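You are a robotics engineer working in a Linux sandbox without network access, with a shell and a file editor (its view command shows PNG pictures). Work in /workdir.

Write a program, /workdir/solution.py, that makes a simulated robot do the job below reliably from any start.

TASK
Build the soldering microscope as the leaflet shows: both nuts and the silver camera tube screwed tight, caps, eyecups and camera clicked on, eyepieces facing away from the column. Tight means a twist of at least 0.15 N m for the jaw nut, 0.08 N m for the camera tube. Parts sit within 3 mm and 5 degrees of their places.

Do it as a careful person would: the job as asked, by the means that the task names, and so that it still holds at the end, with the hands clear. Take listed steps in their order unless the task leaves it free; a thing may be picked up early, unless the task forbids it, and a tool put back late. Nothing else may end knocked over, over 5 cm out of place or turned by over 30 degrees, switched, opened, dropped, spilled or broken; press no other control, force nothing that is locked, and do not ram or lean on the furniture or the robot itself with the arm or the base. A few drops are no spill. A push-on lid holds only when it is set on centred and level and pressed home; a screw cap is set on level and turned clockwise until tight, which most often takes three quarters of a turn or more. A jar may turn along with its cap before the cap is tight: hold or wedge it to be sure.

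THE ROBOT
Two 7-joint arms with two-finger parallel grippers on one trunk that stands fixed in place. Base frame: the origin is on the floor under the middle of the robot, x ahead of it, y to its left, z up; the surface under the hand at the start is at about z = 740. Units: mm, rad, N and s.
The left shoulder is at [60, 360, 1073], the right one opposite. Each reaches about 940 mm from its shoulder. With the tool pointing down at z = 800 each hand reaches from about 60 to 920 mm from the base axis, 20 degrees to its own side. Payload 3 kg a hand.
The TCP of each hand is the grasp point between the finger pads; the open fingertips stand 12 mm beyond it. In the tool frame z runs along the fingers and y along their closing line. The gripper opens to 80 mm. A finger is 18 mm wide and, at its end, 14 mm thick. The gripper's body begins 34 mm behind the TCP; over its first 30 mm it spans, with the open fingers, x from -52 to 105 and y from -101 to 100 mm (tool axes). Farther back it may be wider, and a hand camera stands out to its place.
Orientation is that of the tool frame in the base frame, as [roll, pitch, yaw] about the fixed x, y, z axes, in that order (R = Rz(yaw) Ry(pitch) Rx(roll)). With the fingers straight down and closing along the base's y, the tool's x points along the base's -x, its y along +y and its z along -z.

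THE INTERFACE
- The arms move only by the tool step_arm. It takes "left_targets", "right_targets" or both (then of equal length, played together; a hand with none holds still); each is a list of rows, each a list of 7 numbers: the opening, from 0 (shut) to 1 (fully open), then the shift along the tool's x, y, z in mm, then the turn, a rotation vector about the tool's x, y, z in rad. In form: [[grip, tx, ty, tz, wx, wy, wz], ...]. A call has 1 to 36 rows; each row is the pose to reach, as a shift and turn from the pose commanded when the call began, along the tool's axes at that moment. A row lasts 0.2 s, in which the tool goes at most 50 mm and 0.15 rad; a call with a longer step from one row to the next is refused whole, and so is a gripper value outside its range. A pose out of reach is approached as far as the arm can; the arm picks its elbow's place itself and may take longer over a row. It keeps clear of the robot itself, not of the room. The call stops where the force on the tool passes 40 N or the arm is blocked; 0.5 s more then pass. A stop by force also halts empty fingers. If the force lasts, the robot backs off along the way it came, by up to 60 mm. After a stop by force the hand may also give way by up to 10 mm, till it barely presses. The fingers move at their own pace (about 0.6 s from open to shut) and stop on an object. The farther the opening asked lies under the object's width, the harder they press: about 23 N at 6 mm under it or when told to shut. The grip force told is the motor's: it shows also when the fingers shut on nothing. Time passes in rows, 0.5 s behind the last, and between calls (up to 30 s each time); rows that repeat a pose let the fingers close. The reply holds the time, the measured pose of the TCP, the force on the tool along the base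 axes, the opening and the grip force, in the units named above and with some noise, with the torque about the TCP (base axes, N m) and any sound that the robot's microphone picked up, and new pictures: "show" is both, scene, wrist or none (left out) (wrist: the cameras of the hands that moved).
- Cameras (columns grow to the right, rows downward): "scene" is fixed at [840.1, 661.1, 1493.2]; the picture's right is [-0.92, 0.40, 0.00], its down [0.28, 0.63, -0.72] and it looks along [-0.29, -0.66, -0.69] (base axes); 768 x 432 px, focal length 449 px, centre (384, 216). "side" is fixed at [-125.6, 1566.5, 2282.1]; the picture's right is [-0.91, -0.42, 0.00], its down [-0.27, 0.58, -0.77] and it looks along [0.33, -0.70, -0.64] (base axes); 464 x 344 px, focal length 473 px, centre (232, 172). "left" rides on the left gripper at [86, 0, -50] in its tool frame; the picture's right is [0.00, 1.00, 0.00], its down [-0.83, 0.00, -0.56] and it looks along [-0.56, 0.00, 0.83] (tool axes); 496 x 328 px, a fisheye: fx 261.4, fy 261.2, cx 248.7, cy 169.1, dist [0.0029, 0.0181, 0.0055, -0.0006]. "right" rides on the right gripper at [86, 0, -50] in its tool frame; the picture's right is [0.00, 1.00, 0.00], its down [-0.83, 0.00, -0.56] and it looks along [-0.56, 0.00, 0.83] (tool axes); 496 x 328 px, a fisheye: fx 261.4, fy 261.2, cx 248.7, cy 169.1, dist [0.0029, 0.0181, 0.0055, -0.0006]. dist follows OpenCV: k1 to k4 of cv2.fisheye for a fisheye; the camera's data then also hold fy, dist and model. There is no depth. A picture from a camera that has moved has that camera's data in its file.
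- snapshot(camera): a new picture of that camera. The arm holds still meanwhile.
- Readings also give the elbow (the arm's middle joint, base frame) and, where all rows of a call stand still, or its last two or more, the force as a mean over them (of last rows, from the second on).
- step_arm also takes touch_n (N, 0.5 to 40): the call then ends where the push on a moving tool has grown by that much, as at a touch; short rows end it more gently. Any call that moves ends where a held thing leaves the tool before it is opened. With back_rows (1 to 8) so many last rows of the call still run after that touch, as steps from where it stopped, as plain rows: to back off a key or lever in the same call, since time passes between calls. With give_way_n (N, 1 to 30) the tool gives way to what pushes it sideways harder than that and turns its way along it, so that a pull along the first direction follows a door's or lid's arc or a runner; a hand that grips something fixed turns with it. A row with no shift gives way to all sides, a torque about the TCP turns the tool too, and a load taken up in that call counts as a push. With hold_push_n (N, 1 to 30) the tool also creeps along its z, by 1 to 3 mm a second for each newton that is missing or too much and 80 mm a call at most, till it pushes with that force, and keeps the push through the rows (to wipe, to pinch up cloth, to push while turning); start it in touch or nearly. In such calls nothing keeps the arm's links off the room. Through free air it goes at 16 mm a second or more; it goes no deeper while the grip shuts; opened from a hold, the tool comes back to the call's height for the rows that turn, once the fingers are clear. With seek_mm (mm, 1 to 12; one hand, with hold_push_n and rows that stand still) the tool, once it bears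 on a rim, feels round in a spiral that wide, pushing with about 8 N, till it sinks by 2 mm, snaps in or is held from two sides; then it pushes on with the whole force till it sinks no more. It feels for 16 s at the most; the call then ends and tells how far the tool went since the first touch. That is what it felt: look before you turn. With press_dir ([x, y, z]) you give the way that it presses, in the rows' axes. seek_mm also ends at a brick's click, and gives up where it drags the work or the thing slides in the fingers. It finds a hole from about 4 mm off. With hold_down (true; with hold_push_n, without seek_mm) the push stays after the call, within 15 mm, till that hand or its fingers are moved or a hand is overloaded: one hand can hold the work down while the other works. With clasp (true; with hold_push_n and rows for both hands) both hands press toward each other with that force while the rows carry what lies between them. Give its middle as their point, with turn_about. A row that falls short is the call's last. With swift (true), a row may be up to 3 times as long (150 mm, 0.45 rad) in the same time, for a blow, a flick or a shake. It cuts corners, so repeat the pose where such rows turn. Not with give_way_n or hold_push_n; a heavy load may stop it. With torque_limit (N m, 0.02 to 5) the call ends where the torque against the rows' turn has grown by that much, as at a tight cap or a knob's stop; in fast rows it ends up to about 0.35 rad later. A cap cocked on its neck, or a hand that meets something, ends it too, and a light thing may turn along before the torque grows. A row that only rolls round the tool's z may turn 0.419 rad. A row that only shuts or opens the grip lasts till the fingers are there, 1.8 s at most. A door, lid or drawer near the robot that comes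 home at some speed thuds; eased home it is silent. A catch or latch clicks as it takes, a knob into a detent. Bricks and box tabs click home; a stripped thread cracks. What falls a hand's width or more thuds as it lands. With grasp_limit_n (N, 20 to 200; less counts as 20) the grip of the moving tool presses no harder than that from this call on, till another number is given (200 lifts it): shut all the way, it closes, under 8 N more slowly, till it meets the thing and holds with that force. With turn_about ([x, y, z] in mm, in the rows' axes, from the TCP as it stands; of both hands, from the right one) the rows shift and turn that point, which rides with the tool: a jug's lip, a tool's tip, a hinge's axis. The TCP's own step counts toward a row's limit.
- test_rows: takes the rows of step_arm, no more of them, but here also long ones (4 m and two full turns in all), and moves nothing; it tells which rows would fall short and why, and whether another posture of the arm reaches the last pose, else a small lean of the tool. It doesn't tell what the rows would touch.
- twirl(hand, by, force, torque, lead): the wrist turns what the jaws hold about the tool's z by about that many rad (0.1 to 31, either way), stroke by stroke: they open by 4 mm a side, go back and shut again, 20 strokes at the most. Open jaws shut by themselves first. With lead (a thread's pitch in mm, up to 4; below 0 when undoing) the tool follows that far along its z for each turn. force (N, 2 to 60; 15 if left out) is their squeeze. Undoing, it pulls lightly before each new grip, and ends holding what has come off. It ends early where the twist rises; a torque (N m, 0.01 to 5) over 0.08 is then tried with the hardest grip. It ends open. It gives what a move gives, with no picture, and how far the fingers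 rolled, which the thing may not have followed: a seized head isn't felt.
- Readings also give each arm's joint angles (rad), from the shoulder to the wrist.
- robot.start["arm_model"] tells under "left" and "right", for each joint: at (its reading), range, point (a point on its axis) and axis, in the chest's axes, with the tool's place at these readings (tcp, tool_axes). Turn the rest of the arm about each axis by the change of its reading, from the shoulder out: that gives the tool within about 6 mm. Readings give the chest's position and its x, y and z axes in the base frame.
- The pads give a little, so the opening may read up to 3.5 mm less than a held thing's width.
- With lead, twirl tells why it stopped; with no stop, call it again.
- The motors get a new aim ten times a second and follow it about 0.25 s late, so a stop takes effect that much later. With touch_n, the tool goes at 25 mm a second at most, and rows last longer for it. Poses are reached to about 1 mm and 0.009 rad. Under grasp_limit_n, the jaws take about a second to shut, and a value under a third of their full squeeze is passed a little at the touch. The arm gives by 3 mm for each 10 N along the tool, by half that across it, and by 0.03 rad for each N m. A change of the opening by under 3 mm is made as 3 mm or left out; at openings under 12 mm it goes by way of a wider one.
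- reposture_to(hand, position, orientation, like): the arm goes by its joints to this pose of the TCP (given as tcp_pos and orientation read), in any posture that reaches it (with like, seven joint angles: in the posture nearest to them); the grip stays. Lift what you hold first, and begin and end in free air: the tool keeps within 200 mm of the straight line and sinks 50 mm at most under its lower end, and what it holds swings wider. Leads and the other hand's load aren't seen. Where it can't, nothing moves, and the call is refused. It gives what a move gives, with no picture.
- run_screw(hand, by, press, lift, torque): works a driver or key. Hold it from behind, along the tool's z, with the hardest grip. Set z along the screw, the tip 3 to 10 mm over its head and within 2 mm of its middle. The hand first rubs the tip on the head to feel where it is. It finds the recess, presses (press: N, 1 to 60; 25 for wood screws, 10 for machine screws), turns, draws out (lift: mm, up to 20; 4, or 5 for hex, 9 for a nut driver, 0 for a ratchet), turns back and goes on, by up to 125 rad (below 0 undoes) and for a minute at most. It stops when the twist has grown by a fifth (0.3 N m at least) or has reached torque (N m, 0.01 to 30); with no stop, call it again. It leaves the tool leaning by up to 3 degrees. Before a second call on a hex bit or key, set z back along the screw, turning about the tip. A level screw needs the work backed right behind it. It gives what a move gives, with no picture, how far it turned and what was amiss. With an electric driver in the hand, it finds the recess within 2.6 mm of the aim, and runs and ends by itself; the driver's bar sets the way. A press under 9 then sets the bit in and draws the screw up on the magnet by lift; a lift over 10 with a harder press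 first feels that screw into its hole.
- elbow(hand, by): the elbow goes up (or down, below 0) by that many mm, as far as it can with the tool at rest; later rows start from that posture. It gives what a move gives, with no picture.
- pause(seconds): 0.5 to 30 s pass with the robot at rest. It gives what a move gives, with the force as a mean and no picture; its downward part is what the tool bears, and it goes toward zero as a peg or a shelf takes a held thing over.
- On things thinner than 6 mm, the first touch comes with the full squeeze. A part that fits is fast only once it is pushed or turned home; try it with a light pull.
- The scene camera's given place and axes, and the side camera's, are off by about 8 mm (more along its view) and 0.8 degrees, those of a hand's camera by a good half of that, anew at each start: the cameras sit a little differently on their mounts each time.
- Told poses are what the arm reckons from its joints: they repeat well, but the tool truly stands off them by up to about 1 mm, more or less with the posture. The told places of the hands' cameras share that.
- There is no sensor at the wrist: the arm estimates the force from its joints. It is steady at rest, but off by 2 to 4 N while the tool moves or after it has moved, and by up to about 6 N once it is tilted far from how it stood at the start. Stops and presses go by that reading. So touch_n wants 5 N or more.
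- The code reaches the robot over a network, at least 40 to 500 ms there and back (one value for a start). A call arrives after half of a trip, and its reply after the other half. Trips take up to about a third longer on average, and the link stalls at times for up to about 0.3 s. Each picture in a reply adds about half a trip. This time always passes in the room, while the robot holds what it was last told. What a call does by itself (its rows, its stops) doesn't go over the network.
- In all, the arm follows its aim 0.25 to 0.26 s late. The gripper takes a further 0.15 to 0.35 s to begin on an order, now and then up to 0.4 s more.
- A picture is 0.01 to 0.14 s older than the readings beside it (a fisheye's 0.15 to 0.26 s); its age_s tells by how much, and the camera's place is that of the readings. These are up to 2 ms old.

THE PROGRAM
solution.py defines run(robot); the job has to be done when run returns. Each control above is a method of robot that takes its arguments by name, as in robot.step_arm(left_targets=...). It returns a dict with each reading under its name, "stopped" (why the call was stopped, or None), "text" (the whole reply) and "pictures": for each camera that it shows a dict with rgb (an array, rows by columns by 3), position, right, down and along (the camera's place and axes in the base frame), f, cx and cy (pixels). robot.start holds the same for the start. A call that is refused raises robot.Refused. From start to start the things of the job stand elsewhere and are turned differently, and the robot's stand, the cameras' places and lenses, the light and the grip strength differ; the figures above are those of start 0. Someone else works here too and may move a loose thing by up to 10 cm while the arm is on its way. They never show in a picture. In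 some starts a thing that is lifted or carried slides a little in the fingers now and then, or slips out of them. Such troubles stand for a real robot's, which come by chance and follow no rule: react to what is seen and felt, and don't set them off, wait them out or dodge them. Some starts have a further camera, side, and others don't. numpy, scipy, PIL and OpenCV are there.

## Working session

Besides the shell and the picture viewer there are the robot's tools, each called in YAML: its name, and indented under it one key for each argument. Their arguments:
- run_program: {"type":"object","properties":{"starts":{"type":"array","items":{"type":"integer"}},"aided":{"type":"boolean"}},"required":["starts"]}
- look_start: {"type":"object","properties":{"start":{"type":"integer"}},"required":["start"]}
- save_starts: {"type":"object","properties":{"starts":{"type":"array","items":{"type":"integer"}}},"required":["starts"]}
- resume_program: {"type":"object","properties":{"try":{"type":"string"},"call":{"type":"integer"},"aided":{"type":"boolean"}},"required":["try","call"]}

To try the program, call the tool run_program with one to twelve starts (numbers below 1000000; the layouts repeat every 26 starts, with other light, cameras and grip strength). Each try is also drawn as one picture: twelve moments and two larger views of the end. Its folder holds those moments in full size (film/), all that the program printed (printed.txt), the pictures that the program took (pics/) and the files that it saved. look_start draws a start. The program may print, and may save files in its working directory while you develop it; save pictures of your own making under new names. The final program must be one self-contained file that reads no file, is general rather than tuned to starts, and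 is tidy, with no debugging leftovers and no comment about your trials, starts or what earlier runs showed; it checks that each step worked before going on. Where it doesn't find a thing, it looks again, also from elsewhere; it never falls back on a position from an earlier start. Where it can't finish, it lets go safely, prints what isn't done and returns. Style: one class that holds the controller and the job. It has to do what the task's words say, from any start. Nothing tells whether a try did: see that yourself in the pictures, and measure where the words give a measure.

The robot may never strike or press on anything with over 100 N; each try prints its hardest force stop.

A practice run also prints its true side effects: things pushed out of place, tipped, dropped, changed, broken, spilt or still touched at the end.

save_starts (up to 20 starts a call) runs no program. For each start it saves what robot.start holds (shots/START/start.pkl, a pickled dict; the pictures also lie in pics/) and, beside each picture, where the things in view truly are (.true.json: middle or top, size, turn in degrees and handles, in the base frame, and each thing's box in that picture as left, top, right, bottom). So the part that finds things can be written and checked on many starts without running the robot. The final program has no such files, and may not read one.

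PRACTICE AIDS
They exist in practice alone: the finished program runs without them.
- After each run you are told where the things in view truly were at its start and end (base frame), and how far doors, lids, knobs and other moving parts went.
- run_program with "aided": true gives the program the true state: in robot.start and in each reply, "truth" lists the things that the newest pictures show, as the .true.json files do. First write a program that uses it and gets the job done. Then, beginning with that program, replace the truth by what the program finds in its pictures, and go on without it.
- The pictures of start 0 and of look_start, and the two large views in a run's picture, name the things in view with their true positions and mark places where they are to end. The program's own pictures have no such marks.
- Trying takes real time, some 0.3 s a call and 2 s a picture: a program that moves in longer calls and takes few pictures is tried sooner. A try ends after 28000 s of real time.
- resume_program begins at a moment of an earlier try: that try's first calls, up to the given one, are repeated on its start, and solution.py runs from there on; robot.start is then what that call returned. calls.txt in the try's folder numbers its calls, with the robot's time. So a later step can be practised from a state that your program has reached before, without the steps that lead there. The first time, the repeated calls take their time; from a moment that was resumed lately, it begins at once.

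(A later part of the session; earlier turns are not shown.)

```bash
cd /workdir; cat dev/j5_screw.py; cat dev/j3_plan.py
```

```text
    # ------------------------------------------------------------ screwing and straightening

    def offset(self, step):
        """The shift and turn by which a built part is off its seat."""
        return to_twist(inverse(self.built[step.support].T @ step.seat) @ self.built[step.name].T)

    def come_over(self, step, options, turns, height):
        """Takes a hand over a built part with one of these grips, and looks where the part is now.

        Returns the stance and the part's pose, as it is to be held, on its support.
        """
        thing, support = self.built[step.name], self.built[step.support]
        seats = [support.T @ step.seat @ pose(z=height) @ turn for turn in turns]
        stance = self.best_stance(options, seats, 55 * seats[0][:3, 2], self.scene(thing))
        if stance.cost > MOST_AWKWARD:
            raise RuntimeError(f"no hand can get at the {step.name}")
        seat = inverse(support.T) @ stance.T
        self.reach_for(stance)
        self.locate_work(support, thing.T, self.look_round(stance.hand, self.near(support, thing.T), thing.T))
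        return stance, seat

    def free_turns(self, hand, T, grip, scene, most):
        """The angles, at most so far apart, between which a hand can turn a part about its z."""
        body, fingers = hand_points(opening_for(grip))
        ends = []
        for sign in (-1, 1):
            angle, q = 0.0, self.joints(hand)
            usual = self.posture(hand, T @ grip.T, scene, q, 1.0)[0]
            while abs(angle) < most:
                tool = T @ pose(yaw=angle + 0.1 * sign) @ grip.T
                cost, q = self.posture(hand, tool, scene, q, 1.0)
                if (cost > usual + 1 or carried_clearance(body, tool[None], scene)[0] < 8
                        or carried_clearance(fingers, tool[None], scene)[0] < 0.5):
                    break
                angle += 0.1 * sign
            ends.append(angle)
        if ends[1] - ends[0] <= most:
            return ends
        middle = np.clip(0, ends[0] + most / 2, ends[1] - most / 2)
        return middle - most / 2, middle + most / 2

    def stroke(self, step, hand, grip, T, start, angle, **options):
        """Grips a part at that pose, turns it clockwise and lets go. Tells whether it turned freely."""
        self.glide(hand, T @ pose(yaw=start) @ grip.T)
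        self.glide(hand, opening=grip.width - SQUEEZE)
        if self.now[hand + "_grip_width"] < grip.width - 4:
            self.forget(self.built.pop(step.name), T[:3, 3])
            raise RuntimeError("it has come off its stud")
        free = self.glide(hand, T @ pose(yaw=start - angle) @ grip.T, **options)
        twist = self.now[hand + "_ft_torque"][2]
        self.glide(hand, opening=opening_for(grip))
        self.note("stroke", round(angle, 1), free, round(twist - self.now[hand + "_ft_torque"][2], 2))
        return free

    def screw(self, step):
        """Turns a part down its thread stroke by stroke, till it takes its torque twice running.

        The last strokes are short, and on the tube the pads then lie across the way in which the
        head, which is loose in the objective, drags it along. The arm springs back from a stop,
        so a plain stroke comes last.
        """
        thing, support = self.built[step.name], self.built[step.support]
        height = np.clip(self.offset(step)[2], 0, step.thread)
        height = step.thread if height > step.thread - 1.5 else height
        turns = [pose(), pose(yaw=PI)] if step.kind == "tube" else symmetries(step.kind)
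        stance, seat = self.come_over(step, GRIPS[step.kind], turns, height)
        hand, grip, T = stance.hand, stance.grip, support.T @ seat
        self.glide(hand, T @ pose(z=20) @ grip.T)
        self.glide(hand, T @ grip.T, step=5, touch_n=8)
        low, high = self.free_turns(hand, T, grip, self.scene(thing), 2.8)
        if high - low < 0.3:
            raise RuntimeError("there is no room to turn it")
        self.note("screw", hand, grip.tilt / DEG, round(low, 1), round(high, 1), height)
        left, stops = 2 * PI * height, 0
        while stops < 3 and left > -12:
            angle = min(max(left - 1.5, 0.4), high - low)
            limit = {"torque_limit": step.torque + (0.06 if left > -6 else 0.03)} if left < 1.9 and stops < 2 else {}
            T = support.T @ seat @ pose(z=max(left, 0) / (2 * PI) - height)
            free = self.stroke(step, hand, grip, T, np.clip(angle / 2, low + angle, high), angle, **limit)
            stops = 0 if free and stops < 2 else stops + 1
            left -= angle
        self.note("SCREWED", step.name, stops, round(left, 1))
        thing.T, thing.fast = support.T @ step.seat, stops == 3
        self.glide(hand, opening=grip.width + 4 * JAW_PLAY if step.kind == "tube" else None)
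        self.back_off(hand)
        if step.kind == "tube":
            self.locate_head(hand)
        if not thing.fast:
            self.locate(thing, self.look_round(hand, [thing], thing.T), [1, 1, 3, 0.01, 0.01, 1e-4])
            raise RuntimeError("it does not get tight")

    def head_error(self):
        return wrap(heading(self.built["base"].T) - heading(self.built["head"].T))

    def locate_head(self, hand):
        """Finds how far the head has been turned."""
        head = self.built["head"]
        group = self.carried_by(head)
        item = self.sight_head(group, self.look_round(hand, group, head.T @ pose(-20, 0, 100)), range(-99, 37, 9))
        if item.support < HINT:
            raise RuntimeError("the head is not seen")
        self.move(head, item.T)

    def head_handles(self):
        """The kind and pose of the outermost round thing on each eye tube."""
        for name, tube in zip(("first", "second"), EYE_TUBES):
            outer = self.built.get(name + " cup") or self.built.get(name + " eyepiece")
            yield (outer.kind, outer.T) if outer else ("eyepiece", self.built["head"].T @ tube @ pose(z=-41))

    def straighten_head(self):
        """Turns the head till the eyepieces face away from the column.

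        By as much as it lags behind the hand, the next turn goes further.
        """
        head, lag = self.built["head"], 0.0
        for _ in range(5):
            self.note("head error", round(self.head_error() / DEG, 1))
            if abs(self.head_error()) < 2 * DEG:
                return
            angle = np.clip(self.head_error(), -0.7, 0.7)
            turn, best = head.T @ pose(yaw=angle) @ inverse(head.T), SimpleNamespace(cost=MOST_AWKWARD)
            scene, rest = self.scene(), self.scene(*self.carried_by(head))
            for kind, T in self.head_handles():
                for hand, grip, spin in product(HANDS, GRIPS[kind], symmetries(kind)[::2]):
                    stance = self.stances(hand, grip, [T @ spin], 45 * T[:3, 2], scene)
                    if stance.cost < best.cost:
                        after = self.stances(hand, grip, [turn @ T @ spin], 45 * turn[:3, :3] @ T[:3, 2], rest)
                        stance.cost = max(stance.cost, after.cost)
                        best = min(best, stance, key=lambda stance: stance.cost)
            if best.cost == MOST_AWKWARD:
                raise RuntimeError("no hand can get at the head")
            hand, hold = best.hand, inverse(head.T) @ best.T
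            self.reach_for(best)
            self.locate_work(head, best.T, self.look_round(hand, self.carried_by(head), best.T))
            self.glide(hand, head.T @ hold @ pose(z=25) @ best.grip.T)
            self.grasp(hand, head.T @ hold, best.grip)
            angle = np.clip(self.head_error() + lag * np.sign(self.head_error()), -0.7, 0.7)
            for share in np.linspace(0, 1, 2 + int(abs(angle) / 0.15))[1:]:
                self.glide(hand, head.T @ pose(yaw=share * angle) @ hold @ best.grip.T, step=4)
            self.move(head, head.T @ pose(yaw=angle) @ inverse(head.T))
            best.way = 45 * (head.T @ hold)[:3, 2]
            best.high = shifted(self.aim[hand], best.way)
            self.glide(hand, opening=opening_for(best.grip))
            self.back_off(hand)
            expected = self.head_error()
            self.locate_head(hand)
            lag = np.clip((self.head_error() - expected) * np.sign(angle), 0, 5 * DEG)
        if abs(self.head_error()) > 4 * DEG:
            raise RuntimeError("the head does not stay straight")

    # ------------------------------------------------------------ choosing a grasp

    def stances(self, hand, grip, poses, way, scene, shape=join()):
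        """The cheapest of the part's poses for a hand with that grip, which comes and goes by a way.

        The part's shape is given where it may itself be in the way of the open hand.
        """
        body, fingers = hand_points(opening_for(grip))
        best = SimpleNamespace(cost=np.inf)
        for T in poses:
            tool = T @ grip.T
            lowest = min(apply(tool, body)[:, 2].min(), apply(tool, fingers)[:, 2].min())
            if tool[2, 2] > 0.3 or lowest < TABLE_Z or not len(arm_postures(self.arms[hand], tool, 0.1)):
                continue
            path = np.array([shifted(tool, way * share) for share in (0, 0.07, 0.2, 0.45, 0.7, 1)])
            scene_now = join(scene, self.arms[hand].pedestal, placed(shape, T))
            body_gap = carried_clearance(body, path, scene_now).min()
            finger_gap = carried_clearance(fingers, path[:4], scene_now).min()
            cost = (max(22 - body_gap, 0) ** 2 / 150 + max(5 - finger_gap, 0) ** 2 / 15
                    + 0.75 * angle_between(way, -tool[:3, 2]) ** 2)
            if body_gap < 2.5 or finger_gap < 0.5 or cost > best.cost:
                continue
            low_cost, low = self.posture(hand, tool, scene, pull=0.02)
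            if cost + low_cost < best.cost:
                high_cost, high = self.posture(hand, path[-1], scene, low, 1.0)
                cost += max(low_cost, (low_cost + high_cost) / 2)
                if cost < best.cost:
                    best = SimpleNamespace(cost=cost, hand=hand, grip=grip, T=T, way=way, high=path[-1], q=high)
        return best

    def best_stance(self, options, poses, way, scene):
        """The cheapest hand and grip for a part that stays where it is."""
        return min((self.stances(hand, grip, poses, way, scene) for grip in options for hand in HANDS),
                   key=lambda stance: stance.cost)

    def plan(self, things, goals, way, away=(), most=MOST_AWKWARD, enough=0.0):
        """The cheapest choice of a thing, a hand and a grip to take it to one of the goal poses, or
        one that is cheap enough, if there is one with some other things out of the way."""
        best = SimpleNamespace(cost=most, thing=None)
        for slant, thing in product((None, SLANTED_LIFT), things):
            scene = self.scene(thing, *away)
            lift = slant if slant is not None else HOVER * UP if thing.lift is None else thing.lift
            if slant is not None and (best.thing or thing.lift is not None or not lifts_clear(thing, lift, scene)):
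                continue
            shape = SHAPES[thing.kind] if thing.down else join()
            for grip in sorted(grips_for(thing), key=lambda grip: grip.cost + grip.tilt ** 2):
                starts = grasp_poses(thing, grip.skew)
                for hand in HANDS if max(grip.cost + 0.4, enough) < best.cost else ():
                    take = self.stances(hand, grip, starts, lift, scene, shape)
                    if grip.cost + take.cost < best.cost:
                        put = self.stances(hand, grip, goals, way, scene, shape)
                        cost = grip.cost + take.cost + put.cost
                        if cost < best.cost:
                            best = SimpleNamespace(cost=cost, thing=thing, take=take, put=put, meeting=None)
        return best if best.thing else None

    def meeting(self, take, put, turn):
        """Stances in free air, each from its own side, in which a part passes from hand to hand."""
        scene, found = self.scene(), []
        places = self.chance.uniform((380, -130, 950), (620, 130, 1250), (600, 3))
        for place, spin in zip(places, Rotation.random(len(places), self.chance).as_matrix()):
            poses = frame(spin.T, place), frame(spin.T, place) @ turn
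            ways = [-MEETING_WAY * (T @ stance.grip.T)[:3, 2] for T, stance in zip(poses, (take, put))]
            if all(unit(way)[1] * self.arms[stance.hand].side > 0.45 for way, stance in zip(ways, (take, put))):
                found.append([self.stances(stance.hand, stance.grip, [T], way, scene)
                              for T, way, stance in zip(poses, ways, (take, put))])
        return min((pair for pair in found if pair[0].cost + pair[1].cost < 4),
                   key=lambda pair: pair[0].cost + pair[1].cost, default=None)

    def plan_hand_over(self, thing, goals, away=()):
        """A plan in which one hand takes a part and the other puts it at one of the goal poses."""
        def options(grips, poses):
            found = [self.stances(hand, grip, poses, HOVER * UP, scene, SHAPES[thing.kind])
                     for grip, hand in product(grips, HANDS) if not grip.skew]
            return [stance for stance in found if stance.cost < MOST_AWKWARD]

        scene = self.scene(thing, *away)
        takes = options(grips_for(thing), grasp_poses(thing))
        pairs = product(takes, options(grips_for(thing), goals) if takes else [])
        for take, put in sorted(pairs, key=lambda pair: sum(stance.cost + stance.grip.cost for stance in pair)):
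            for turn in symmetries(thing.kind)[::1 if KIT[thing.kind].turns else 6] if take.hand != put.hand else ():
                if hands_clear(take.grip, put.grip, turn) and hands_clear(put.grip, take.grip, inverse(turn)):
                    meeting = self.meeting(take, put, turn)
                    if meeting:
                        return SimpleNamespace(cost=take.cost + put.cost, thing=thing, take=take, put=put, meeting=meeting)

    def roomy_places(self, thing):
        """The places on the bench where a hand has most room, also once the microscope stands."""
        grid = bench_grid((self.bounds[0] + 45, 760, -400, 400), 15).reshape(-1, 3)
        scene = join(self.scene(thing)[1:], *microscope(self.built["base"].T))
        room = np.minimum(distances(scene, grid + 5 * UP) + 65,
                          distances(scene[tops(scene) > TABLE_Z + 36], grid + 36 * UP)).clip(0, 140)
        far = np.linalg.norm(grid - thing.T[:3, 3], axis=1)
        room -= 0.1 * abs(grid[:, 0] - 560) + 0.03 * far + 100 * (far < 100)
        for _ in range(5):
            place = grid[room.argmax()]
            room[np.linalg.norm(grid - place, axis=1) < 70] = -1e3
            yield place

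    def rests(self, thing, down):
        """For each roomy place the part as it might lie there, in each turn for which there is room."""
        way, scene = lie(thing.kind, down), self.scene(thing)[1:]
        for place in self.roomy_places(thing):
            rests = [SimpleNamespace(kind=thing.kind, T=pose(*place, yaw) @ way.rest, lift=None, down=down)
                     for yaw in (np.arange(0, 2 * PI / way.turns, PI / 4) if way.turns else [0])]
            yield [there for there in rests if distances(scene, surface_points(solids_of(there), 15)).min() > 20]

    def upright_rests(self, thing):
        """The same for the part upright. The head and the board can only go back on their racks."""
        if thing.kind not in ("head", "board"):
            return self.rests(thing, FOOT if KIT[thing.kind].rack else None)
        return [[SimpleNamespace(kind=thing.kind, T=rack.T @ KIT[thing.kind].rest, lift=None, down=None)]
                for rack in self.racks(thing.kind) if thing.down]

    def plan_aside(self, thing, away=(), goals=None, way=None):
        """A plan that stands a part at a roomy place, from where it can go on to the goals.

        Where one hand cannot turn a fallen part so far, it is passed to the other.
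        """
        upright = []
        for rests in self.upright_rests(thing):
            poses = [T for there in rests if goals is None or self.plan([there], goals, way, [thing], enough=5)
                     for T in grasp_poses(there)]
            plan = poses and thing.down != TOP and self.plan(
                [thing], [each for T in poses for each in landings(thing, T)], HOVER * UP, away, MOST_AWKWARD + 3)
            if plan:
                return plan
            upright += poses
        return self.plan_hand_over(thing, upright, away) if thing.down and upright else None

    def plan_shift(self, thing, away=()):
        """A plan that takes a fallen part as it lies to a roomy place, in a chance turn."""
        for rests in filter(None, self.rests(thing, thing.down)):
            plan = self.plan([thing], grasp_poses(self.chance.choice(rests)), HOVER * UP, away, MOST_AWKWARD + 3)
            if plan:
                return plan

    def loose(self, kind=None):
        return [thing for thing in self.things
                if thing.kind in GRIPS and thing.support is None and kind in (None, thing.kind)]

    def set_aside(self, thing, goals=None, way=None, keep=()):
        """Moves a part to a roomy place, or else the neighbour that is in the way of it."""
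        def gap(other):
            return distances(solids_of(other), thing.T[:3, 3])

        def plan_without(away):
            if thing.down in (None, FOOT):
                return self.plan_aside(thing, away, goals, way) or thing.down and self.plan_shift(thing, away)
            return self.plan_shift(thing, away)

        keep = [thing, *keep]
        neighbours = sorted((other for other in self.loose() if other.kind not in ("head", "board")
                             and gap(other) < 170 and not any(other is kept for kept in keep)),
                            key=lambda other: (other.kind == "column", gap(other)))
        plan = plan_without([])
        if plan:
            return self.carry(plan)
        for count, neighbour in enumerate(neighbours, 1):
            if goals and self.plan([thing], goals, way, neighbours[:count]) or plan_without(neighbours[:count]):
                return self.set_aside(neighbour, keep=keep)
        raise RuntimeError(f"no hand can get at the {thing.kind}")

    def cost_by_then(self, thing, step):
        """How awkward a loose part will be to take at its step, if the microscope is near it by then."""
        before = STEPS[:STEPS.index(step)]
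        grown = join(*microscope(self.built["base"].T)[:len(before) + 1])
        if KIT[thing.kind].rack or distances(grown, thing.T[:3, 3]) > 220:
            return 0.0
        gone = [other for earlier in before for other in self.loose(earlier.kind)]
        scene, cost = join(self.scene(thing, *gone), grown), np.inf
        for grip, hand in product(GRIPS[thing.kind], HANDS):
            if cost > 3:
                stance = self.stances(hand, grip, grasp_poses(thing, grip.skew), HOVER * UP, scene)
                cost = min(cost, grip.cost + stance.cost)
        return cost

    def make_room(self):
        """Sets aside the parts that will be hard to take once the microscope has grown."""
        for step in STEPS:
            self.account_for_parts()
            for thing in self.loose(step.kind):
                cost = self.cost_by_then(thing, step)
                plan = cost > 3 and self.plan_aside(thing)
                if plan and plan.cost < cost - 1:
                    self.carry(plan)
```

```bash
cd /workdir; cat dev/j4_hands.py
```

```text
    # ------------------------------------------------------------ close looks

    def with_load(self, view):
        thing = self.held[view.hand]
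        if thing is None:
            return view
        return changed_view(view, placed(SHAPES[thing.kind], view.tool @ thing.in_hand))

    def sight(self, things, views, doubt, axes, start=np.eye(4)):
        """Fits things to the views as one body. Its pose is the move that corrects them."""
        return fit(join(*map(solids_of, things)), start, doubt,
                   [self.with_load(view) for view in views], self.scene(*things), axes)

    def sight_head(self, things, views, turns):
        """The best such fit for things on the head, which may have turned by any of these degrees."""
        axes = self.built["head"].T @ pose(z=80)
        return max((self.sight(things, views, [1.5, 1.5, 0.8, 0.008, 0.008, 0.06], axes,
                               axes @ pose(yaw=turn * DEG) @ inverse(axes)) for turn in turns),
                   key=lambda item: item.support)

    def carried_by(self, root):
        """A thing and all that is built on it."""
        return [root, *[t for thing in self.things if thing.support is root for t in self.carried_by(thing)]]

    def move(self, root, T):
        for thing in self.carried_by(root):
            thing.T = rigid(T @ thing.T)

    def locate(self, thing, views, doubt, axes=None, needed=FAINT):
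        """Corrects a thing's pose by close views. Tells whether they show it."""
        item = self.sight([thing], views, doubt, thing.T if axes is None else axes)
        if item.support > needed:
            self.move(thing, item.T)
        return item.support > needed

    def body_of(self, thing):
        """The head, which turns in its seat, if the thing is built on it, and else the base."""
        return thing if thing.kind in ("head", "base") else self.body_of(thing.support)

    def near(self, support, mouth):
        """The things that are fast to a support round a place."""
        return [thing for thing in self.carried_by(self.body_of(support))
                if distances(solids_of(thing), mouth[:3, 3]) < 40]

    def locate_work(self, support, mouth, views):
        """Corrects the pose of all that is fast to a support by how it looks round a place."""
        body, things = self.body_of(support), self.near(support, mouth)
        if body.kind == "head":
            item = self.sight_head(things, views, (0, -9, 9, -18, 18))
        else:
            lean = 0.008 if "column" in self.built else 0.001
            item = self.sight(things, views, [1.5, 1.5, 0.8, lean, lean, 0.01], mouth)
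        if item.support > FAINT:
            self.move(body, item.T)

    def look_round(self, hand, things, mouth):
        """A view from where the tool is, and the two nearby that best fix things round a place."""
        first, scene = self.look(hand), self.obstacles(hand)
        solids, others = join(*map(solids_of, things)), self.scene(*things)
        points, start, q = self.riding_points(hand), self.aim[hand], self.joints(hand)
        across = unit(start[:3, 1] - mouth[:3, 2] * (start[:3, 1] @ mouth[:3, 2]))
        options = []
        for sideways in (-55, -20, 20, 55):
            for ahead in (-60, -30, 0, 30, 60):
                T = shifted(start, sideways * across + ahead * np.cross(across, mouth[:3, 2]))
                if carried_clearance(points, np.array([T, (T + start) / 2]), scene).min() > 12:
                    view = changed_view(self.with_load(first), join(), T @ inverse(start))
                    options.append((T, information(view, solids, others, mouth)))
        known = np.diag(np.array([2, 2, 1, 0.01, 0.01, 0.01]) ** -2.0)
        known += information(self.with_load(first), solids, others, mouth)
        views, usual = [first], self.posture(hand, start, scene, q, 3.0)[0]
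        while options and len(views) < 3:
            best = np.argmin([np.linalg.inv(known + gain)[:2, :2].trace() for _, gain in options])
            T, gain = options.pop(best)
            if self.posture(hand, T, scene, q, 3.0)[0] < usual + 1.5:
                if len(views) > 1 and carried_clearance(points, (T + self.aim[hand])[None] / 2, scene)[0] < 12:
                    self.glide(hand, start)
                views.append(self.look(hand, T))
                known += gain
                options = [option for option in options if np.linalg.norm(option[0] - T) > 38]
        self.glide(hand, start)
        return views

    def holds(self, hand):
        """Whether the fingers press on something as wide as the part. A rubber cup gives way."""
        def fits():
            gap = self.now[hand + "_grip_width"] - thing.origin.grip.width
            return self.now[hand + "_finger_force"] > 1.5 and (thing.kind == "cup" or -4 < gap < 3)

        thing = self.held[hand]
        if not fits():
            self.call("pause", seconds=1)
        return fits()

    def check_hold(self, hand):
        if self.held[hand] and not self.holds(hand):
            raise RuntimeError(f"the {self.held[hand].kind} is not in the fingers")

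    def gauge(self, hand, views):
        """Corrects how the thing sits in the fingers: as before, or slid a little or far.

        Tells whether it has slid. That has to be plainer in a single view, or for a cup, which is soft.
        """
        def trial(shift, lean, slide=np.eye(4)):
            doubt = [shift, min(shift, 0.4), shift, min(lean, 0.006), lean, min(lean, 0.006)]
            return fit(SHAPES[thing.kind], tool @ slide @ before, doubt, riding, join(), tool)

        def shown(item):
            return item.support * item.seen

        thing, tool, before = self.held[hand], views[-1].tool, self.held[hand].in_hand
        self.check_hold(hand)
        if thing.kind == "cup":
            width = self.now[hand + "_grip_width"] + PAD_GIVE * self.now[hand + "_finger_force"]
            views = [squeezed_view(view, width, thing.origin.grip.width) for view in views]
        riding = [changed_view(view, self.scene(), tool @ inverse(view.tool)) for view in views]
        points = surface_points(SHAPES[thing.kind], 20)
        reach = np.linalg.norm(apply(before, points), axis=1).max()
        best = trial(0.3, 0.012) if len(views) > 1 else trial(0.2, min(0.25 / reach, 0.012))
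        item = max(trial(2.5, 0.06), trial(6.0, 0.15), key=evidence)
        if item.support > FAINT and shown(item) > (1.15 if len(views) > 1 and thing.kind != "cup" else 1.5) * shown(best):
            best = item
        if best.support < 0.35:
            item = max((trial(3.0, 0.08, pose(x, 0, z, pitch=lean))
                        for x, z, lean in product((-8, 0, 8), (0, 9, 18), (-0.27, 0, 0.27))), key=evidence)
            if item.support > CLEAR and shown(item) > 2 * shown(best):
                best = item
        if best.support > HINT:
            thing.in_hand = inverse(tool) @ best.T
        return np.linalg.norm(apply(thing.in_hand, points) - apply(before, points), axis=1).max() > 0.9

    # ------------------------------------------------------------ taking and putting

    def grasp(self, hand, T, grip):
        """Goes down on a part at that pose and shuts the fingers."""
        goal = T @ grip.T
        self.glide(hand, goal, step=5, touch_n=8)
        if np.linalg.norm(self.tool(hand)[:3, 3] - goal[:3, 3]) > 3:
            raise RuntimeError("the fingers met something")
        self.glide(hand, opening=grip.width - SQUEEZE)

    def pick(self, plan):
        thing, stance = plan.thing, plan.take
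        hand, turn = stance.hand, inverse(thing.T) @ stance.T
        upright = KIT[thing.kind].turns == 0 and abs(thing.T[2, 2]) > 0.7
        self.reach_for(stance)
        doubt, views = level_doubt(3, 1e-4 if upright else 0.05, 0.7, 0.03 if thing.down else 1e-4), []
        for height in (stance.way, 25 * unit(stance.way)):
            views.append(self.look(hand, shifted(thing.T @ turn @ stance.grip.T, height)))
            place = thing.T[:3, 3]
            if not self.locate(thing, views[-1:], doubt, pose(*place)):
                self.forget(thing, place)
                raise RuntimeError(f"the {thing.kind} is not where it was")
        if np.linalg.norm(thing.T[:3, 3] - place) < 3:
            self.locate(thing, views, doubt, pose(*place))
        stance.T = thing.T @ turn
        self.grasp(hand, stance.T, stance.grip)
        self.take_hold(thing, stance.T, stance)
        self.back_off(hand)
        self.gauge(hand, [self.look(hand)])

    def take_hold(self, thing, T, origin):
        """Notes that the fingers have shut on a part at that pose, and by which stance it can be put back."""
        thing.origin, thing.in_hand = origin, inverse(self.tool(origin.hand)) @ T
        thing.in_hand[1, 3] = inverse(origin.grip.T)[1, 3]
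        self.held[origin.hand] = thing
        self.check_hold(origin.hand)

    def hand_over(self, plan):
        give, take = plan.meeting
        self.reach_for(give)
        self.gauge(give.hand, [self.look(give.hand)])
        self.glide(give.hand, give.T @ inverse(plan.thing.in_hand))
        self.reach_for(take)
        bulge = SQUEEZE if plan.thing.kind == "cup" else 0
        self.glide(take.hand, shifted(take.T @ take.grip.T, take.way / 3), opening_for(take.grip) + bulge)
        self.grasp(take.hand, take.T, take.grip)
        self.release(give.hand, take.T)
        self.take_hold(plan.thing, take.T, plan.put)

    def ease_off(self, hand, way):
        """Draws back till the tool no longer pushes along a way."""
        push = max(-way @ self.now[hand + "_wrist_force"], 0)
        self.glide(hand, shifted(self.aim[hand], -way * GIVE * push), step=3, rest=1)
        self.aim[hand] = self.tool(hand)

    def press(self, hand, way, force, **options):
        """Pushes along a way with a force, and eases off again."""
        self.glide(hand, rest=4, hold_push_n=force, press_dir=(way @ self.aim[hand][:3, :3]).tolist(), **options)
        self.ease_off(hand, way)

    def press_home(self, hand, way):
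        """Pushes harder and harder till there is a click. Tells whether there was one."""
        start = self.tool(hand)[:3, 3]
        for force in (12, 18, 24, 30):
            if not self.clicked() and (self.tool(hand)[:3, 3] - start) @ way < 8:
                self.press(hand, way, force)
        return self.clicked()

    def clicked(self):
        return any("snap" in sound or "click" in sound for sound in self.sounds)

    def lower(self, hand, T, depth, beyond=3):
        """Brings the held part straight to a pose or so far beyond, till it touches. It feels its way
        closely over the last mm of that depth."""
        goal, way = T @ inverse(self.held[hand].in_hand), unit(self.stance[hand].way)
        if not self.glide(hand, shifted(goal, way * (depth + 3)), step=5, rest=1, touch_n=10):
            return
        goal = self.aim[hand] @ inverse(self.tool(hand)) @ goal
        legs = [(depth - 8, 1.5, 7), (8, 5, 9)] if depth > 22 else []
        for height, pace, force in [*legs, (-beyond, 1.5, 7)]:
            if not self.glide(hand, shifted(goal, way * height), step=pace, touch_n=force):
                break

    def line_up(self, hand, support, mouth):
        """Looks at the held part and at a mouth on a support from several sides, and brings the part
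        close over it. If it seems to have slid in the fingers on that way, all is done anew."""
        thing, stance = self.held[hand], self.stance[hand]
        doubt = [0.5, 0.5, 0.3, 0.004, 0.004, 0.008 if KIT[support.kind].turns else 1e-4]
        for attempt in range(3):
            views = self.look_round(hand, self.near(support, support.T @ mouth), support.T @ mouth)
            slid = self.gauge(hand, views)
            self.locate_work(support, support.T @ mouth, views)
            self.locate(support, views, doubt, support.T @ mouth)
            stance.way, before = (support.T @ mouth)[:3, 2] * np.linalg.norm(stance.way), thing.in_hand
            self.glide(hand, support.T @ mouth @ pose(z=12) @ inverse(before))
            if attempt == 2 or attempt and not slid or not self.gauge(hand, [self.look(hand)]):
                return
            thing.in_hand = before
            self.back_off(hand)

    def release(self, hand, T):
        """Lets go of the part, which is then at that pose, and draws back."""
        thing, self.held[hand] = self.held[hand], None
        thing.T = T
        self.glide(hand, opening=opening_for(self.stance[hand].grip))
        self.back_off(hand)

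    def set_down(self, stance):
        """Lowers the held part till it stands, and lets go. If it stops too high, it is tried again."""
        hand, way = stance.hand, unit(stance.way)
        self.reach_for(stance)
        for _ in range(3):
            self.gauge(hand, [self.look(hand)])
            self.lower(hand, stance.T, 35, 25)
            self.ease_off(hand, -way)
            if ((self.tool(hand) @ self.held[hand].in_hand)[:3, 3] - stance.T[:3, 3]) @ way < 5:
                break
        self.release(hand, stance.T)

    def carry(self, plan):
        """Takes a part to another place on the bench."""
        self.pick(plan)
        if plan.meeting:
            self.hand_over(plan)
        self.set_down(plan.put)
        plan.thing.lift = None
        if plan.thing.down or plan.thing.kind == "column":
            self.forget(plan.thing, apply(plan.put.T, SHAPES[plan.thing.kind]["T"][:, :3, 3].mean(0)))

    def insert(self, hand, step, seat, stray):
        """Lines the held part up with its seat, straying so far, and puts it in. Tells whether it went in.

        Where it stops short it may have slid in the fingers. On the rim it then feels for the
        opening, and further in it is set straight and pushed on.
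        """
        def offset():
            return inverse(support.T @ seat) @ self.tool(hand) @ thing.in_hand

        def is_in():
            return self.clicked() or offset()[2, 3] - step.thread < np.clip(step.lead / 4, 2.5, 7) + 2 * step.click

        thing, support = self.held[hand], self.built[step.support]
        self.line_up(hand, support, seat @ pose(z=step.lead))
        way, seat = unit(self.stance[hand].way), seat @ pose(*self.chance.normal(0, stray, 2))
        self.sounds = []
        self.lower(hand, support.T @ seat @ pose(z=step.thread), step.lead - step.thread)
        self.ease_off(hand, -way)
        for force in (8, 12, 18):
            if is_in() or self.gauge(hand, [self.look(hand)]) and is_in():
                break
            height = offset()[2, 3]
            if height > step.lead - 3 and force > 8:
                break
            if height > step.lead - 3:
                self.press(hand, -way, force, seek_mm=3)
            else:
                straight = support.T @ seat @ pose(*apply(offset(), (step.lead - height) / 2 * UP)[:2], height)
                goal = straight @ inverse(thing.in_hand)
                self.glide(hand, goal, step=1.0, touch_n=force)
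                self.glide(hand, shifted(goal, -way * (height - step.thread + 3)), step=3, touch_n=force)
                self.ease_off(hand, -way)
        return is_in() and (not step.click or self.press_home(hand, -way))

    def check_seat(self, hand, thing, support, seat):
        """Looks whether a part that was let go sits on its seat, and notes just how."""
        views = self.look_round(hand, [thing], thing.T)
        self.locate_work(support, thing.T, views)
        thing.T = support.T @ seat
        doubt = [1.5, 1.5, 2, 0.015, 0.015, 0.02 if KIT[thing.kind].turns else 1e-4]
        if not self.locate(thing, views, doubt, needed=HINT):
            self.forget(thing, thing.T[:3, 3])
            raise RuntimeError("it has not stayed in its place")
        off = to_twist(inverse(support.T @ seat) @ thing.T)
        self.note("off", thing.kind, off * [1, 1, 1, 57, 57, 57])
        if np.linalg.norm(off[:3]) > 3 or np.linalg.norm(off[3:]) > 5 * DEG:
            raise RuntimeError("it does not sit right")
        thing.T = thing.T @ pose(z=-off[2])

    def put(self, plan, step):
        """Puts the held part on its seat. A part that has to click is not let go before it has."""
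        thing, support, hand = plan.thing, self.built[step.support], plan.put.hand
        seat = inverse(support.T) @ plan.put.T
        self.reach_for(plan.put)
        for stray in (0, 0, 0.5, 0.7):
            if self.insert(hand, step, seat, stray):
                break
            self.back_off(hand)
        else:
            raise RuntimeError("it does not go on")
        thing.down, thing.lift, seat = None, plan.put.way, step.seat @ pose(z=step.thread)
        self.release(hand, support.T @ seat)
        if not step.click:
            self.check_seat(hand, thing, support, seat)
        thing.support, self.built[step.name] = support, thing
```

```bash
cd /workdir; cat dev/j1_core.py; cat dev/j2_see.py
```

```text
# ---------------------------------------------------------------- the controller and the job

class MicroscopeBuilder:
    """Drives the two arms and builds the microscope. A step that goes wrong raises RuntimeError."""

    def __init__(self, robot):
        self.robot = robot
        self.now, self.sounds = dict(robot.start), []
        self.arms, self.aim, self.opening, self.mount = {}, {}, {}, {}
        for hand in HANDS:
            arm = read_arm(robot.start["arm_model"][hand], robot.start["chest position"])
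            arm.pedestal = solid("unknown", 90, 600, 1170, pose(*arm.point[0][:2]))
            arm.side = np.sign(arm.point[0][1])
            self.arms[hand] = arm
            self.aim[hand] = self.tool(hand)
            self.opening[hand] = FULLY_OPEN
            self.mount[hand] = inverse(self.tool(hand)) @ camera_pose(robot.start["pictures"][hand])
        self.held, self.stance = dict.fromkeys(HANDS), dict.fromkeys(HANDS)
        self.things, self.built, self.hints, self.lost = [], {}, {kind: [] for kind in KIT}, set()
        self.room, self.bounds = UNSEEN_ROOM, None
        self.chance = np.random.default_rng(0)

    # ------------------------------------------------------------ readings and plain moves

    def call(self, control, **options):
        try:
            reply = getattr(self.robot, control)(**options)
        except self.robot.Refused as refusal:
            raise RuntimeError(f"{control} was refused: {refusal}") from refusal
        self.now.update(reply)
        self.sounds += [line for line in reply["text"].splitlines() if line.startswith("heard")]
        return reply

    def tool(self, hand):
        return pose(*self.now[hand + "_tcp_pos"], *self.now[hand + "_orientation"][::-1])

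    def joints(self, hand):
        return np.array(self.now[hand + "_joint angles"], float)

    def glide(self, hand, goal=None, opening=None, step=40.0, rest=0, **options):
        """Sets the fingers, then moves the tool straight by so many mm a row. Tells whether it got there.

        Only a move that feels its way may stop short.
        """
        goal = self.aim[hand] if goal is None else goal
        wait = opening is not None
        if wait:
            self.opening[hand] = float(np.clip(opening, 0, FULLY_OPEN))
        while True:
            way = to_twist(inverse(self.aim[hand]) @ goal)
            turn = 0.06 if "torque_limit" in options else 0.41 if abs(way[:5]).max() < 1e-6 else 0.12
            count = max(1, int(np.ceil(max(np.linalg.norm(way[:3]) / step, np.linalg.norm(way[3:]) / turn))))
            shares = np.minimum(np.arange(1 - wait, count + rest + 1) / count, 1)
            rows = [[self.opening[hand] / FULLY_OPEN, *(way * share).tolist()] for share in shares[:36]]
            reply = self.call("step_arm", **{hand + "_targets": rows}, **options)
            self.aim[hand] = rigid(self.aim[hand] @ from_twist(rows[-1][1:]))
            too_far = "out of reach" in reply["text"]
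            short = reply["stopped"] or too_far
            if short or "hold_push_n" in options:
                self.aim[hand] = self.tool(hand)
            if "left the tool" in reply["text"]:
                self.check_hold(hand)
            elif too_far or short and not options.keys() & {"touch_n", "hold_push_n", "torque_limit"}:
                raise RuntimeError(f"the {hand} hand stopped short: {reply['stopped'] or 'out of reach'}")
            elif short or len(shares) <= 36:
                return not short
            wait = False

    def look(self, hand, goal=None):
        """Moves there and takes a picture with that hand's camera."""
        self.glide(hand, goal, rest=2, show="wrist")
        picture = self.now["pictures"].get(hand) or self.call("snapshot", camera=hand)["pictures"][hand]
        tool = self.tool(hand)
        view = make_view(picture, tool @ self.mount[hand], hand,
                         placed(hand_solids(self.now[hand + "_grip_width"]), tool))
        view.tool = tool
        return view

    # ------------------------------------------------------------ moves through the room

    def scene(self, *without):
        """The solids of the room and of all things that are not in a hand."""
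        skip = [*without, *self.held.values()]
        return join(self.room, *[solids_of(t) for t in self.things if not any(t is s for s in skip)])

    def obstacles(self, hand):
        """The scene, the other arm, and the space in which parts that are missing may stand."""
        other = other_hand(hand)
        centres, load = arm_balls(self.arms[other], self.joints(other))[0][0], self.held[other]
        return join(self.scene(), self.arms[other].pedestal, solid("unknown", 115, -110, 15, self.tool(other)),
                    placed(SHAPES[load.kind], self.tool(other) @ load.in_hand) if load else join(),
                    *[solid("unknown", 0.9 * r, -r, r, pose(*c)) for c, r in zip(centres, BALL_RADII)],
                    *[layer(tops(ready_shape(kind)).max() + 25 * (kind in self.lost)) for kind in GRIPS if self.missing(kind)])

    def riding_points(self, hand):
        """Points on the hand and on what it holds, in the tool frame."""
        points = list(hand_points(self.now[hand + "_grip_width"]))
        if self.held[hand]:
            points.append(apply(self.held[hand].in_hand, surface_points(SHAPES[self.held[hand].kind], 14)))
        return np.vstack(points)

    def posture(self, hand, T, scene, near=None, pull=0.03):
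        """The cost and the joint angles of the best posture at a tool pose."""
        arm = self.arms[hand]
        Q = arm_postures(arm, T)
        if not len(Q):
            return np.inf, None
        near = self.joints(hand) if near is None else near
        costs = posture_costs(arm, Q) + pull * ((Q - near) ** 2).sum(1)
        best = np.argsort(costs)[:60]
        gaps = link_clearance(arm, Q[best], scene)[0]
        costs = np.where(gaps > 5, costs[best] + (np.maximum(55 - gaps, 0) / 30) ** 2, np.inf)
        return costs.min(), Q[best[costs.argmin()]]

    def lifted_postures(self, hand, q, scene):
        """Postures like this one, with the tool higher up and drawn in."""
        arm = self.arms[hand]
        T, found = arm_links(arm, q)[2][0], []
        inward = np.r_[unit(arm.point[0][:2] - T[:2, 3]), 0]
        for height in (900, 990, 1080, 1170, 1260):
            for draw in (0, 50, 120) if height > T[2, 3] + 30 else ():
                cost, lifted = self.posture(hand, shifted(T, inward * draw + UP * (height - T[2, 3])), scene, q, 1.0)
                if cost < 5:
                    found.append(lifted)
                    break
        return found

    def stray_postures(self, hand, start, goal, scene, count):
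        """Postures somewhere between two others, with the tool at chance places over the bench."""
        arm, found = self.arms[hand], []
        for share in self.chance.random(count):
            near = start + share * (goal - start)
            T = pose(yaw=self.chance.normal(0, 0.4)) @ arm_links(arm, near)[2][0]
            T[:3, 3] = self.chance.uniform((250, -400, 950), (700, 400, 1330))
            cost, q = self.posture(hand, T, scene, near, 0.3)
            if cost < 6:
                found.append(q)
        return found

    def nearby_postures(self, hand, q, scene, count):
        """Postures like this one, with the tool at chance places round about."""
        T = arm_links(self.arms[hand], q)[2][0]
        shifts = np.c_[self.chance.normal(0, 70, (count, 2)), self.chance.uniform(0, 150, count)]
        found = [self.posture(hand, shifted(T, shift), scene, q, 1.0) for shift in shifts]
        return [near for cost, near in found if cost < 6]

    def route(self, hand, goal):
        """Postures by which the arm gets to the goal posture, clear of everything."""
        arm, points, start = self.arms[hand], self.riding_points(hand), self.joints(hand)
        scene = self.obstacles(hand)

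        def gaps(Q):
            links, tools = link_clearance(arm, Q, scene)
            return np.minimum(links, carried_clearance(points, tools, join(scene, arm.pedestal))), tools[:, :3, 3]

        def clear(a, b):
            along, path = gaps(np.linspace(a, b, 3 + int(abs(b - a).max() / 0.05)))
            wanted = np.minimum(*[along[end] - 3 + 0.25 * np.linalg.norm(path - path[end], axis=1) for end in (0, -1)])
            return (along >= np.minimum(wanted, 28)).all()

        if clear(start, goal):
            return [goal]
        nodes, tried = [start, goal], {(0, 1): False}
        more = self.lifted_postures(hand, start, scene) + self.lifted_postures(hand, goal, scene)
        for _ in range(6):
            nodes += [q for q in more if gaps(q)[0][0] > 18]
            lengths = np.linalg.norm(np.array(nodes)[:, None] - nodes, axis=2) + 0.3
            while True:
                for (i, j), is_clear in tried.items():
                    if not is_clear:
                        lengths[i, j] = lengths[j, i] = 0
                way = shortest_way(lengths)
                untried = [leg for leg in map(tuple, map(sorted, zip(way, way[1:]))) if leg not in tried]
                if not untried:
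                    break
                tried[untried[0]] = clear(*[nodes[k] for k in untried[0]])
            if way:
                return [nodes[k] for k in way[1:]]
            more = (self.stray_postures(hand, start, goal, scene, 16)
                    + self.nearby_postures(hand, start, scene, 8) + self.nearby_postures(hand, goal, scene, 8))
        raise RuntimeError(f"no clear way for the {hand} arm")

    def swing(self, hand, q, T, splits=3):
        """Moves an arm by its joints. With a load a long move may be refused, and is then halved."""
        angles = Rotation.from_matrix(T[:3, :3]).as_euler("xyz")
        try:
            reply = self.call("reposture_to", hand=hand, position=T[:3, 3].tolist(),
                              orientation=angles.tolist(), like=q.tolist())
        except RuntimeError:
            if not splits:
                return self.glide(hand, T)
            middle = (self.joints(hand) + q) / 2
            self.swing(hand, middle, arm_links(self.arms[hand], middle)[2][0], splits - 1)
            return self.swing(hand, q, T, splits - 1)
        self.aim[hand] = self.tool(hand) if reply["stopped"] else T
        if reply["stopped"]:
            raise RuntimeError(f"the {hand} arm was stopped: {reply['stopped']}")

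    def travel(self, hand, T, q=None):
        """Takes the tool to a pose in free air, round whatever is in the way."""
        arm = self.arms[hand]
        if q is None:
            cost, q = self.posture(hand, T, self.obstacles(hand))
            if cost == np.inf:
                raise RuntimeError(f"the {hand} arm cannot reach there")
        for via in self.route(hand, q):
            self.stance[hand] = None
            for leg in straight_legs(arm, self.joints(hand), via):
                self.swing(hand, leg, T if leg is q else arm_links(arm, leg)[2][0])

    def park(self, hand):
        T = parking_pose(self.arms[hand])
        if np.linalg.norm(self.tool(hand)[:3, 3] - T[:3, 3]) > 20:
            self.travel(hand, T)

    def make_way(self, hand):
        """Parks the other hand, unless it holds something out."""
        if not self.held[other_hand(hand)]:
            self.park(other_hand(hand))

    def reach_for(self, stance):
        """Takes a hand to where its straight way to a grasp begins."""
        hand = stance.hand
        self.make_way(hand)
        self.travel(hand, stance.high, stance.q)
        self.stance[hand] = stance
        if not self.held[hand]:
            self.opening[hand] = opening_for(stance.grip)

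    def back_off(self, hand):
        """Draws a hand back along that straight way."""
        stance = self.stance[hand]
        way = unit(stance.way)
        left = (stance.high[:3, 3] - self.aim[hand][:3, 3]) @ way
        if left > 20:
            self.glide(hand, shifted(self.aim[hand], 15 * way), step=5)
        if left > 3:
            self.glide(hand, shifted(self.aim[hand], (stance.high[:3, 3] - self.aim[hand][:3, 3]) @ way * way))

    # ------------------------------------------------------------ finding things

    def look_from(self, hand, point, bearing, slant, distance):
        """A picture of a point from the nearest clear place in that direction, if there is one."""
        self.make_way(hand)
        scene, points = self.obstacles(hand), self.riding_points(hand)
        back = -apply(pose(yaw=bearing, pitch=-slant), [0, 0, -1.0])
        for further in range(0, 240, 30):
            T = aimed_tool(self.mount[hand], point + back * (distance + further), bearing, slant)
            if carried_clearance(points, T[None], join(scene, self.arms[hand].pedestal))[0] > 30:
                cost, q = self.posture(hand, T, scene)
                if cost < 2.5:
                    self.travel(hand, T, q)
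                    return [self.look(hand)]
        return []

    def overview(self, stray=0.0):
        """Pictures from high up that cover the bench, from places that stray so far from the usual."""
        views = []
        for hand in HANDS:
            side = self.arms[hand].side
            for x, y, bearing, slant in OVERVIEW:
                eye = np.r_[[x, y * side] + self.chance.uniform(-stray, stray, 2), 1130]
                views += self.look_from(hand, eye, bearing * side * DEG, slant * DEG, 0)
        return views

    def look_about(self, point):
        """Close pictures of a place from several sides."""
        views = []
        for hand in sorted(HANDS, key=lambda hand: np.linalg.norm(self.arms[hand].point[0] - point)):
            ahead = np.arctan2(*(point - self.arms[hand].point[0])[1::-1])
            for turn, slant in ((-1.1, 0.5), (0, 0.15), (0, 0.7), (1.1, 0.5)) if len(views) < 3 else ():
                views += self.look_from(hand, point, ahead + turn, slant, 200)
        return views

    def calibrate(self, base, views):
        """Corrects each camera's mount, and the views, by how the base plate looks in them."""
        item = guess(SHAPES["base"], base.T, level_doubt(6, 0.04, 0.7))
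        errors = fine_fit([item], views, self.scene(base), (5, 3, 1.5, 0.9), calibrate=True)
        base.T = item.T
        for hand in HANDS:
            self.mount[hand] = self.mount[hand] @ from_twist(errors[hand])
        for view in views:
            view.T = view.tool @ self.mount[view.hand]

    def missing(self, kind):
        return KIT[kind].count - sum(thing.kind == kind for thing in self.things)

    def add(self, kind, T):
        """A thing has a support once it is built on. One that only sits there has a way to be lifted,
        and one that has fallen a direction that points down."""
        thing = SimpleNamespace(kind=kind, T=T, found_at=T[:3, 3], support=None, lift=None, fast=False, down=None)
        self.things.append(thing)
        return thing

    def forget(self, thing, place):
        """Takes a thing for missing, and notes where to look for it: at that place and where it lay."""
        self.things = [other for other in self.things if other is not thing]
        self.hints[thing.kind] = [np.r_[spot[:2], TABLE_Z] for spot in (place, thing.found_at)]
        self.lost.add(thing.kind)

    def racks(self, kind):
        return [thing for thing in self.things if thing.kind == KIT[kind].rack]

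    def find_base(self, views):
        """The base is found before the cameras are calibrated, so each trial fit calibrates them."""
        trials = []
        for T in likely_poses(SHAPES["base"], 1, views, self.bounds, {}, 3, self.room):
            for yaw in (0, PI):
                trials.append(guess(SHAPES["base"], T @ pose(yaw=yaw), level_doubt(6, 0.04, 0.7)))
                fine_fit(trials[-1:], best_views(views, T[:3, 3], 8), BENCH, (4, 2, 1), calibrate=True)
        best = max(trials, key=lambda item: item.support, default=None)
        if best is None or best.support < FAINT:
            raise RuntimeError("the base is not found")
        return self.add("base", best.T)

    def candidates(self, kind, way, views, bounds, maps, count, floor=0):
        """Fits of a part that lies in a way at the likeliest places, each with the support for a
        pose that looks alike."""
        scene = self.scene(*self.racks(kind)) if way.rack else self.scene()
        doubt = level_doubt(4, 0.1 if way.turns else 1e-4, *((1.5, 0.04) if way.down else ()))
        doubt = [4, 15, 0.5, 1e-4, 0.02, 0.02] if kind == "leaflet" else doubt
        for T in likely_poses(way.shape, way.turns, views, bounds, maps, count, scene, floor):
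            near = best_views(views, T[:3, 3] + 10 * UP, 6)
            poses = [T @ pose(yaw=2 * PI * k / way.alike) for k in range(max(1, way.alike // max(way.turns, 1)))]
            *rivals, best = sorted((fit(way.shape, turned, doubt, near, scene, turned) for turned in poses),
                                   key=lambda item: item.support)
            best.kind, best.way, best.down, best.views = kind, way, way.down, near
            best.rank, best.rival = best.support, rivals[-1].support if rivals else 0.0
            yield best

    def lost_candidates(self, kind, views, bounds, maps):
        """Fits of a part that may have fallen over, off its rack, onto the base or against something."""
        items, scene = [], self.scene(*self.racks(kind))
        for down, floor in product([None, *FALLS[kind][0]], (0, PLATE_TOP)):
            items += self.candidates(kind, lie(kind, down), views, bounds, maps, 2 if floor else 4, floor)
        for item in items:
            halves = [placed(SHAPES[kind], item.way.rest), SHAPES[item.way.rack]] if item.way.rack else []
            for half, other in zip(halves, halves[::-1]):
                if fit(half, item.T, level_doubt(1, 0.02), item.views, join(scene, placed(other, item.T))).support < FAINT:
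                    item.support = 0.0
        for item in sorted(items, key=lambda item: evidence(item) * credit(item, item.views, scene))[-3:]:
            if HINT < item.support < 0.55 and not item.way.rack:
                leaning = leaning_fit(item, item.views, self.scene())
                if evidence(leaning) > 1.2 * evidence(item):
                    item.T, item.support, item.seen, item.down = leaning.T, leaning.support, leaning.seen, item.down or FOOT
        for item in items:
            item.support *= credit(item, item.views, scene)
            item.rank, item.rival = item.support * item.seen ** 0.25, 1.0
        items.sort(key=lambda item: evidence(item) * (0.95 if item.down else 1))
        return [item for k, item in enumerate(items)
                if not any(np.linalg.norm(better.T[:2, 3] - item.T[:2, 3]) < 12 for better in items[k + 1:])]

    def find(self, kinds, views, place=None, wary=True):
        """Adds the missing things of these kinds that the views show clearly on the bench, all over
        it or round a place, and notes where others may lie. While wary, it takes a thing that
        might lie in another way only from a close look."""
        bounds, maps, items, hints = np.array(self.bounds), {}, [], {kind: [] for kind in kinds}
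        if place is not None:
            bounds = np.clip(np.repeat(place[:2], 2) + [-160, 160, -160, 160],
                             bounds[[0, 0, 2, 2]], bounds[[1, 1, 3, 3]] + [0, 0, 90, 90])
        for kind in filter(self.missing, kinds):
            items += (self.lost_candidates(kind, views, bounds, maps) if kind in self.lost
                      else self.candidates(kind, lie(kind), views, bounds, maps, 4 + 3 * KIT[kind].count))
        for item in sorted(items, key=lambda item: -item.rank):
            kind, spot = item.kind, np.r_[item.T[:2, 3], TABLE_Z]
            others = [thing for thing in self.things if thing.kind != item.way.rack]
            points = apply(item.T, surface_points(item.shape[item.shape["drawn"]], 10))
            solids = join(*[solids_of(thing) for thing in others if thing.kind != "leaflet" or kind not in self.lost])
            if (not self.missing(kind) or distances(solids, points).min() < (-7 if item.down else -4)
                    or kind in self.lost and distances(solids, points.mean(0)) < 0):
                continue
            close = place is not None and np.linalg.norm(spot - place) < 40
            if item.support > CLEAR and (close or not wary or item.rival < 0.85 * item.support):
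                if kind in self.lost and hints[kind]:
                    continue
                self.things = others
                sunk = depth_in_bench(item) if item.down else 0
                self.add(kind, shifted(item.T, sunk * UP) @ item.way.rest).down = item.down
                if item.way.rack:
                    self.add(item.way.rack, item.T)
            elif (item.support > (HINT if place is None else FAINT) and not close
                  and all(np.linalg.norm(spot - hint) > 30 for hint in hints[kind])):
                hints[kind].append(spot)
        for kind in kinds:
            self.hints[kind] = hints[kind][:3] + self.hints[kind]

    def search(self, kind):
        """Looks for the missing parts of a kind: where they may lie, and then all over the bench."""
        visited, rounds = [], 0
        for _ in range(16):
            if not self.missing(kind):
                self.hints[kind] = []
                return
            self.hints[kind] = [hint for hint in self.hints[kind]
                                if all(np.linalg.norm(hint - place) > 25 for place in visited)]
            place = self.hints[kind].pop(0) if self.hints[kind] else None
            visited, rounds = ([], rounds + 1) if place is None else ([*visited, place], rounds)
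            views = self.overview(40) if place is None else self.look_about(place)
            if views:
                self.find([kind], views, place, wary=place is not None or rounds < 2)
        raise LookupError(f"a {kind} is not found")

    def account_for_parts(self):
        for kinds in SEARCH_ORDER:
            for kind in kinds:
                self.search(kind)

    def survey(self):
        """Finds the bench, the base and the parts, and calibrates the hand cameras on the way."""
        views = self.overview(0 if self.bounds is None else 40)
        corner = bench_corner(views)
        x, y = corner[:2, 3]
        self.bounds = (x + 8, x + 650, y + 15, y + 1110)
        self.room, self.things = join(BENCH, placed(SURROUNDINGS, corner)), []
        base = self.built["base"] = self.find_base(views)
        self.calibrate(base, views)
        self.find(SEARCH_ORDER[0], views)
        self.find(["leaflet"], views, wary=False)
        for hand in HANDS[::-1]:
            for bearing, slant in CALIBRATION:
                views += self.look_from(hand, apply(base.T, [10, 0, 25]),
                                        bearing * self.arms[hand].side * DEG, slant * DEG, 200)
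        self.calibrate(base, views)
        for kinds in SEARCH_ORDER:
            self.find(kinds, views)
```

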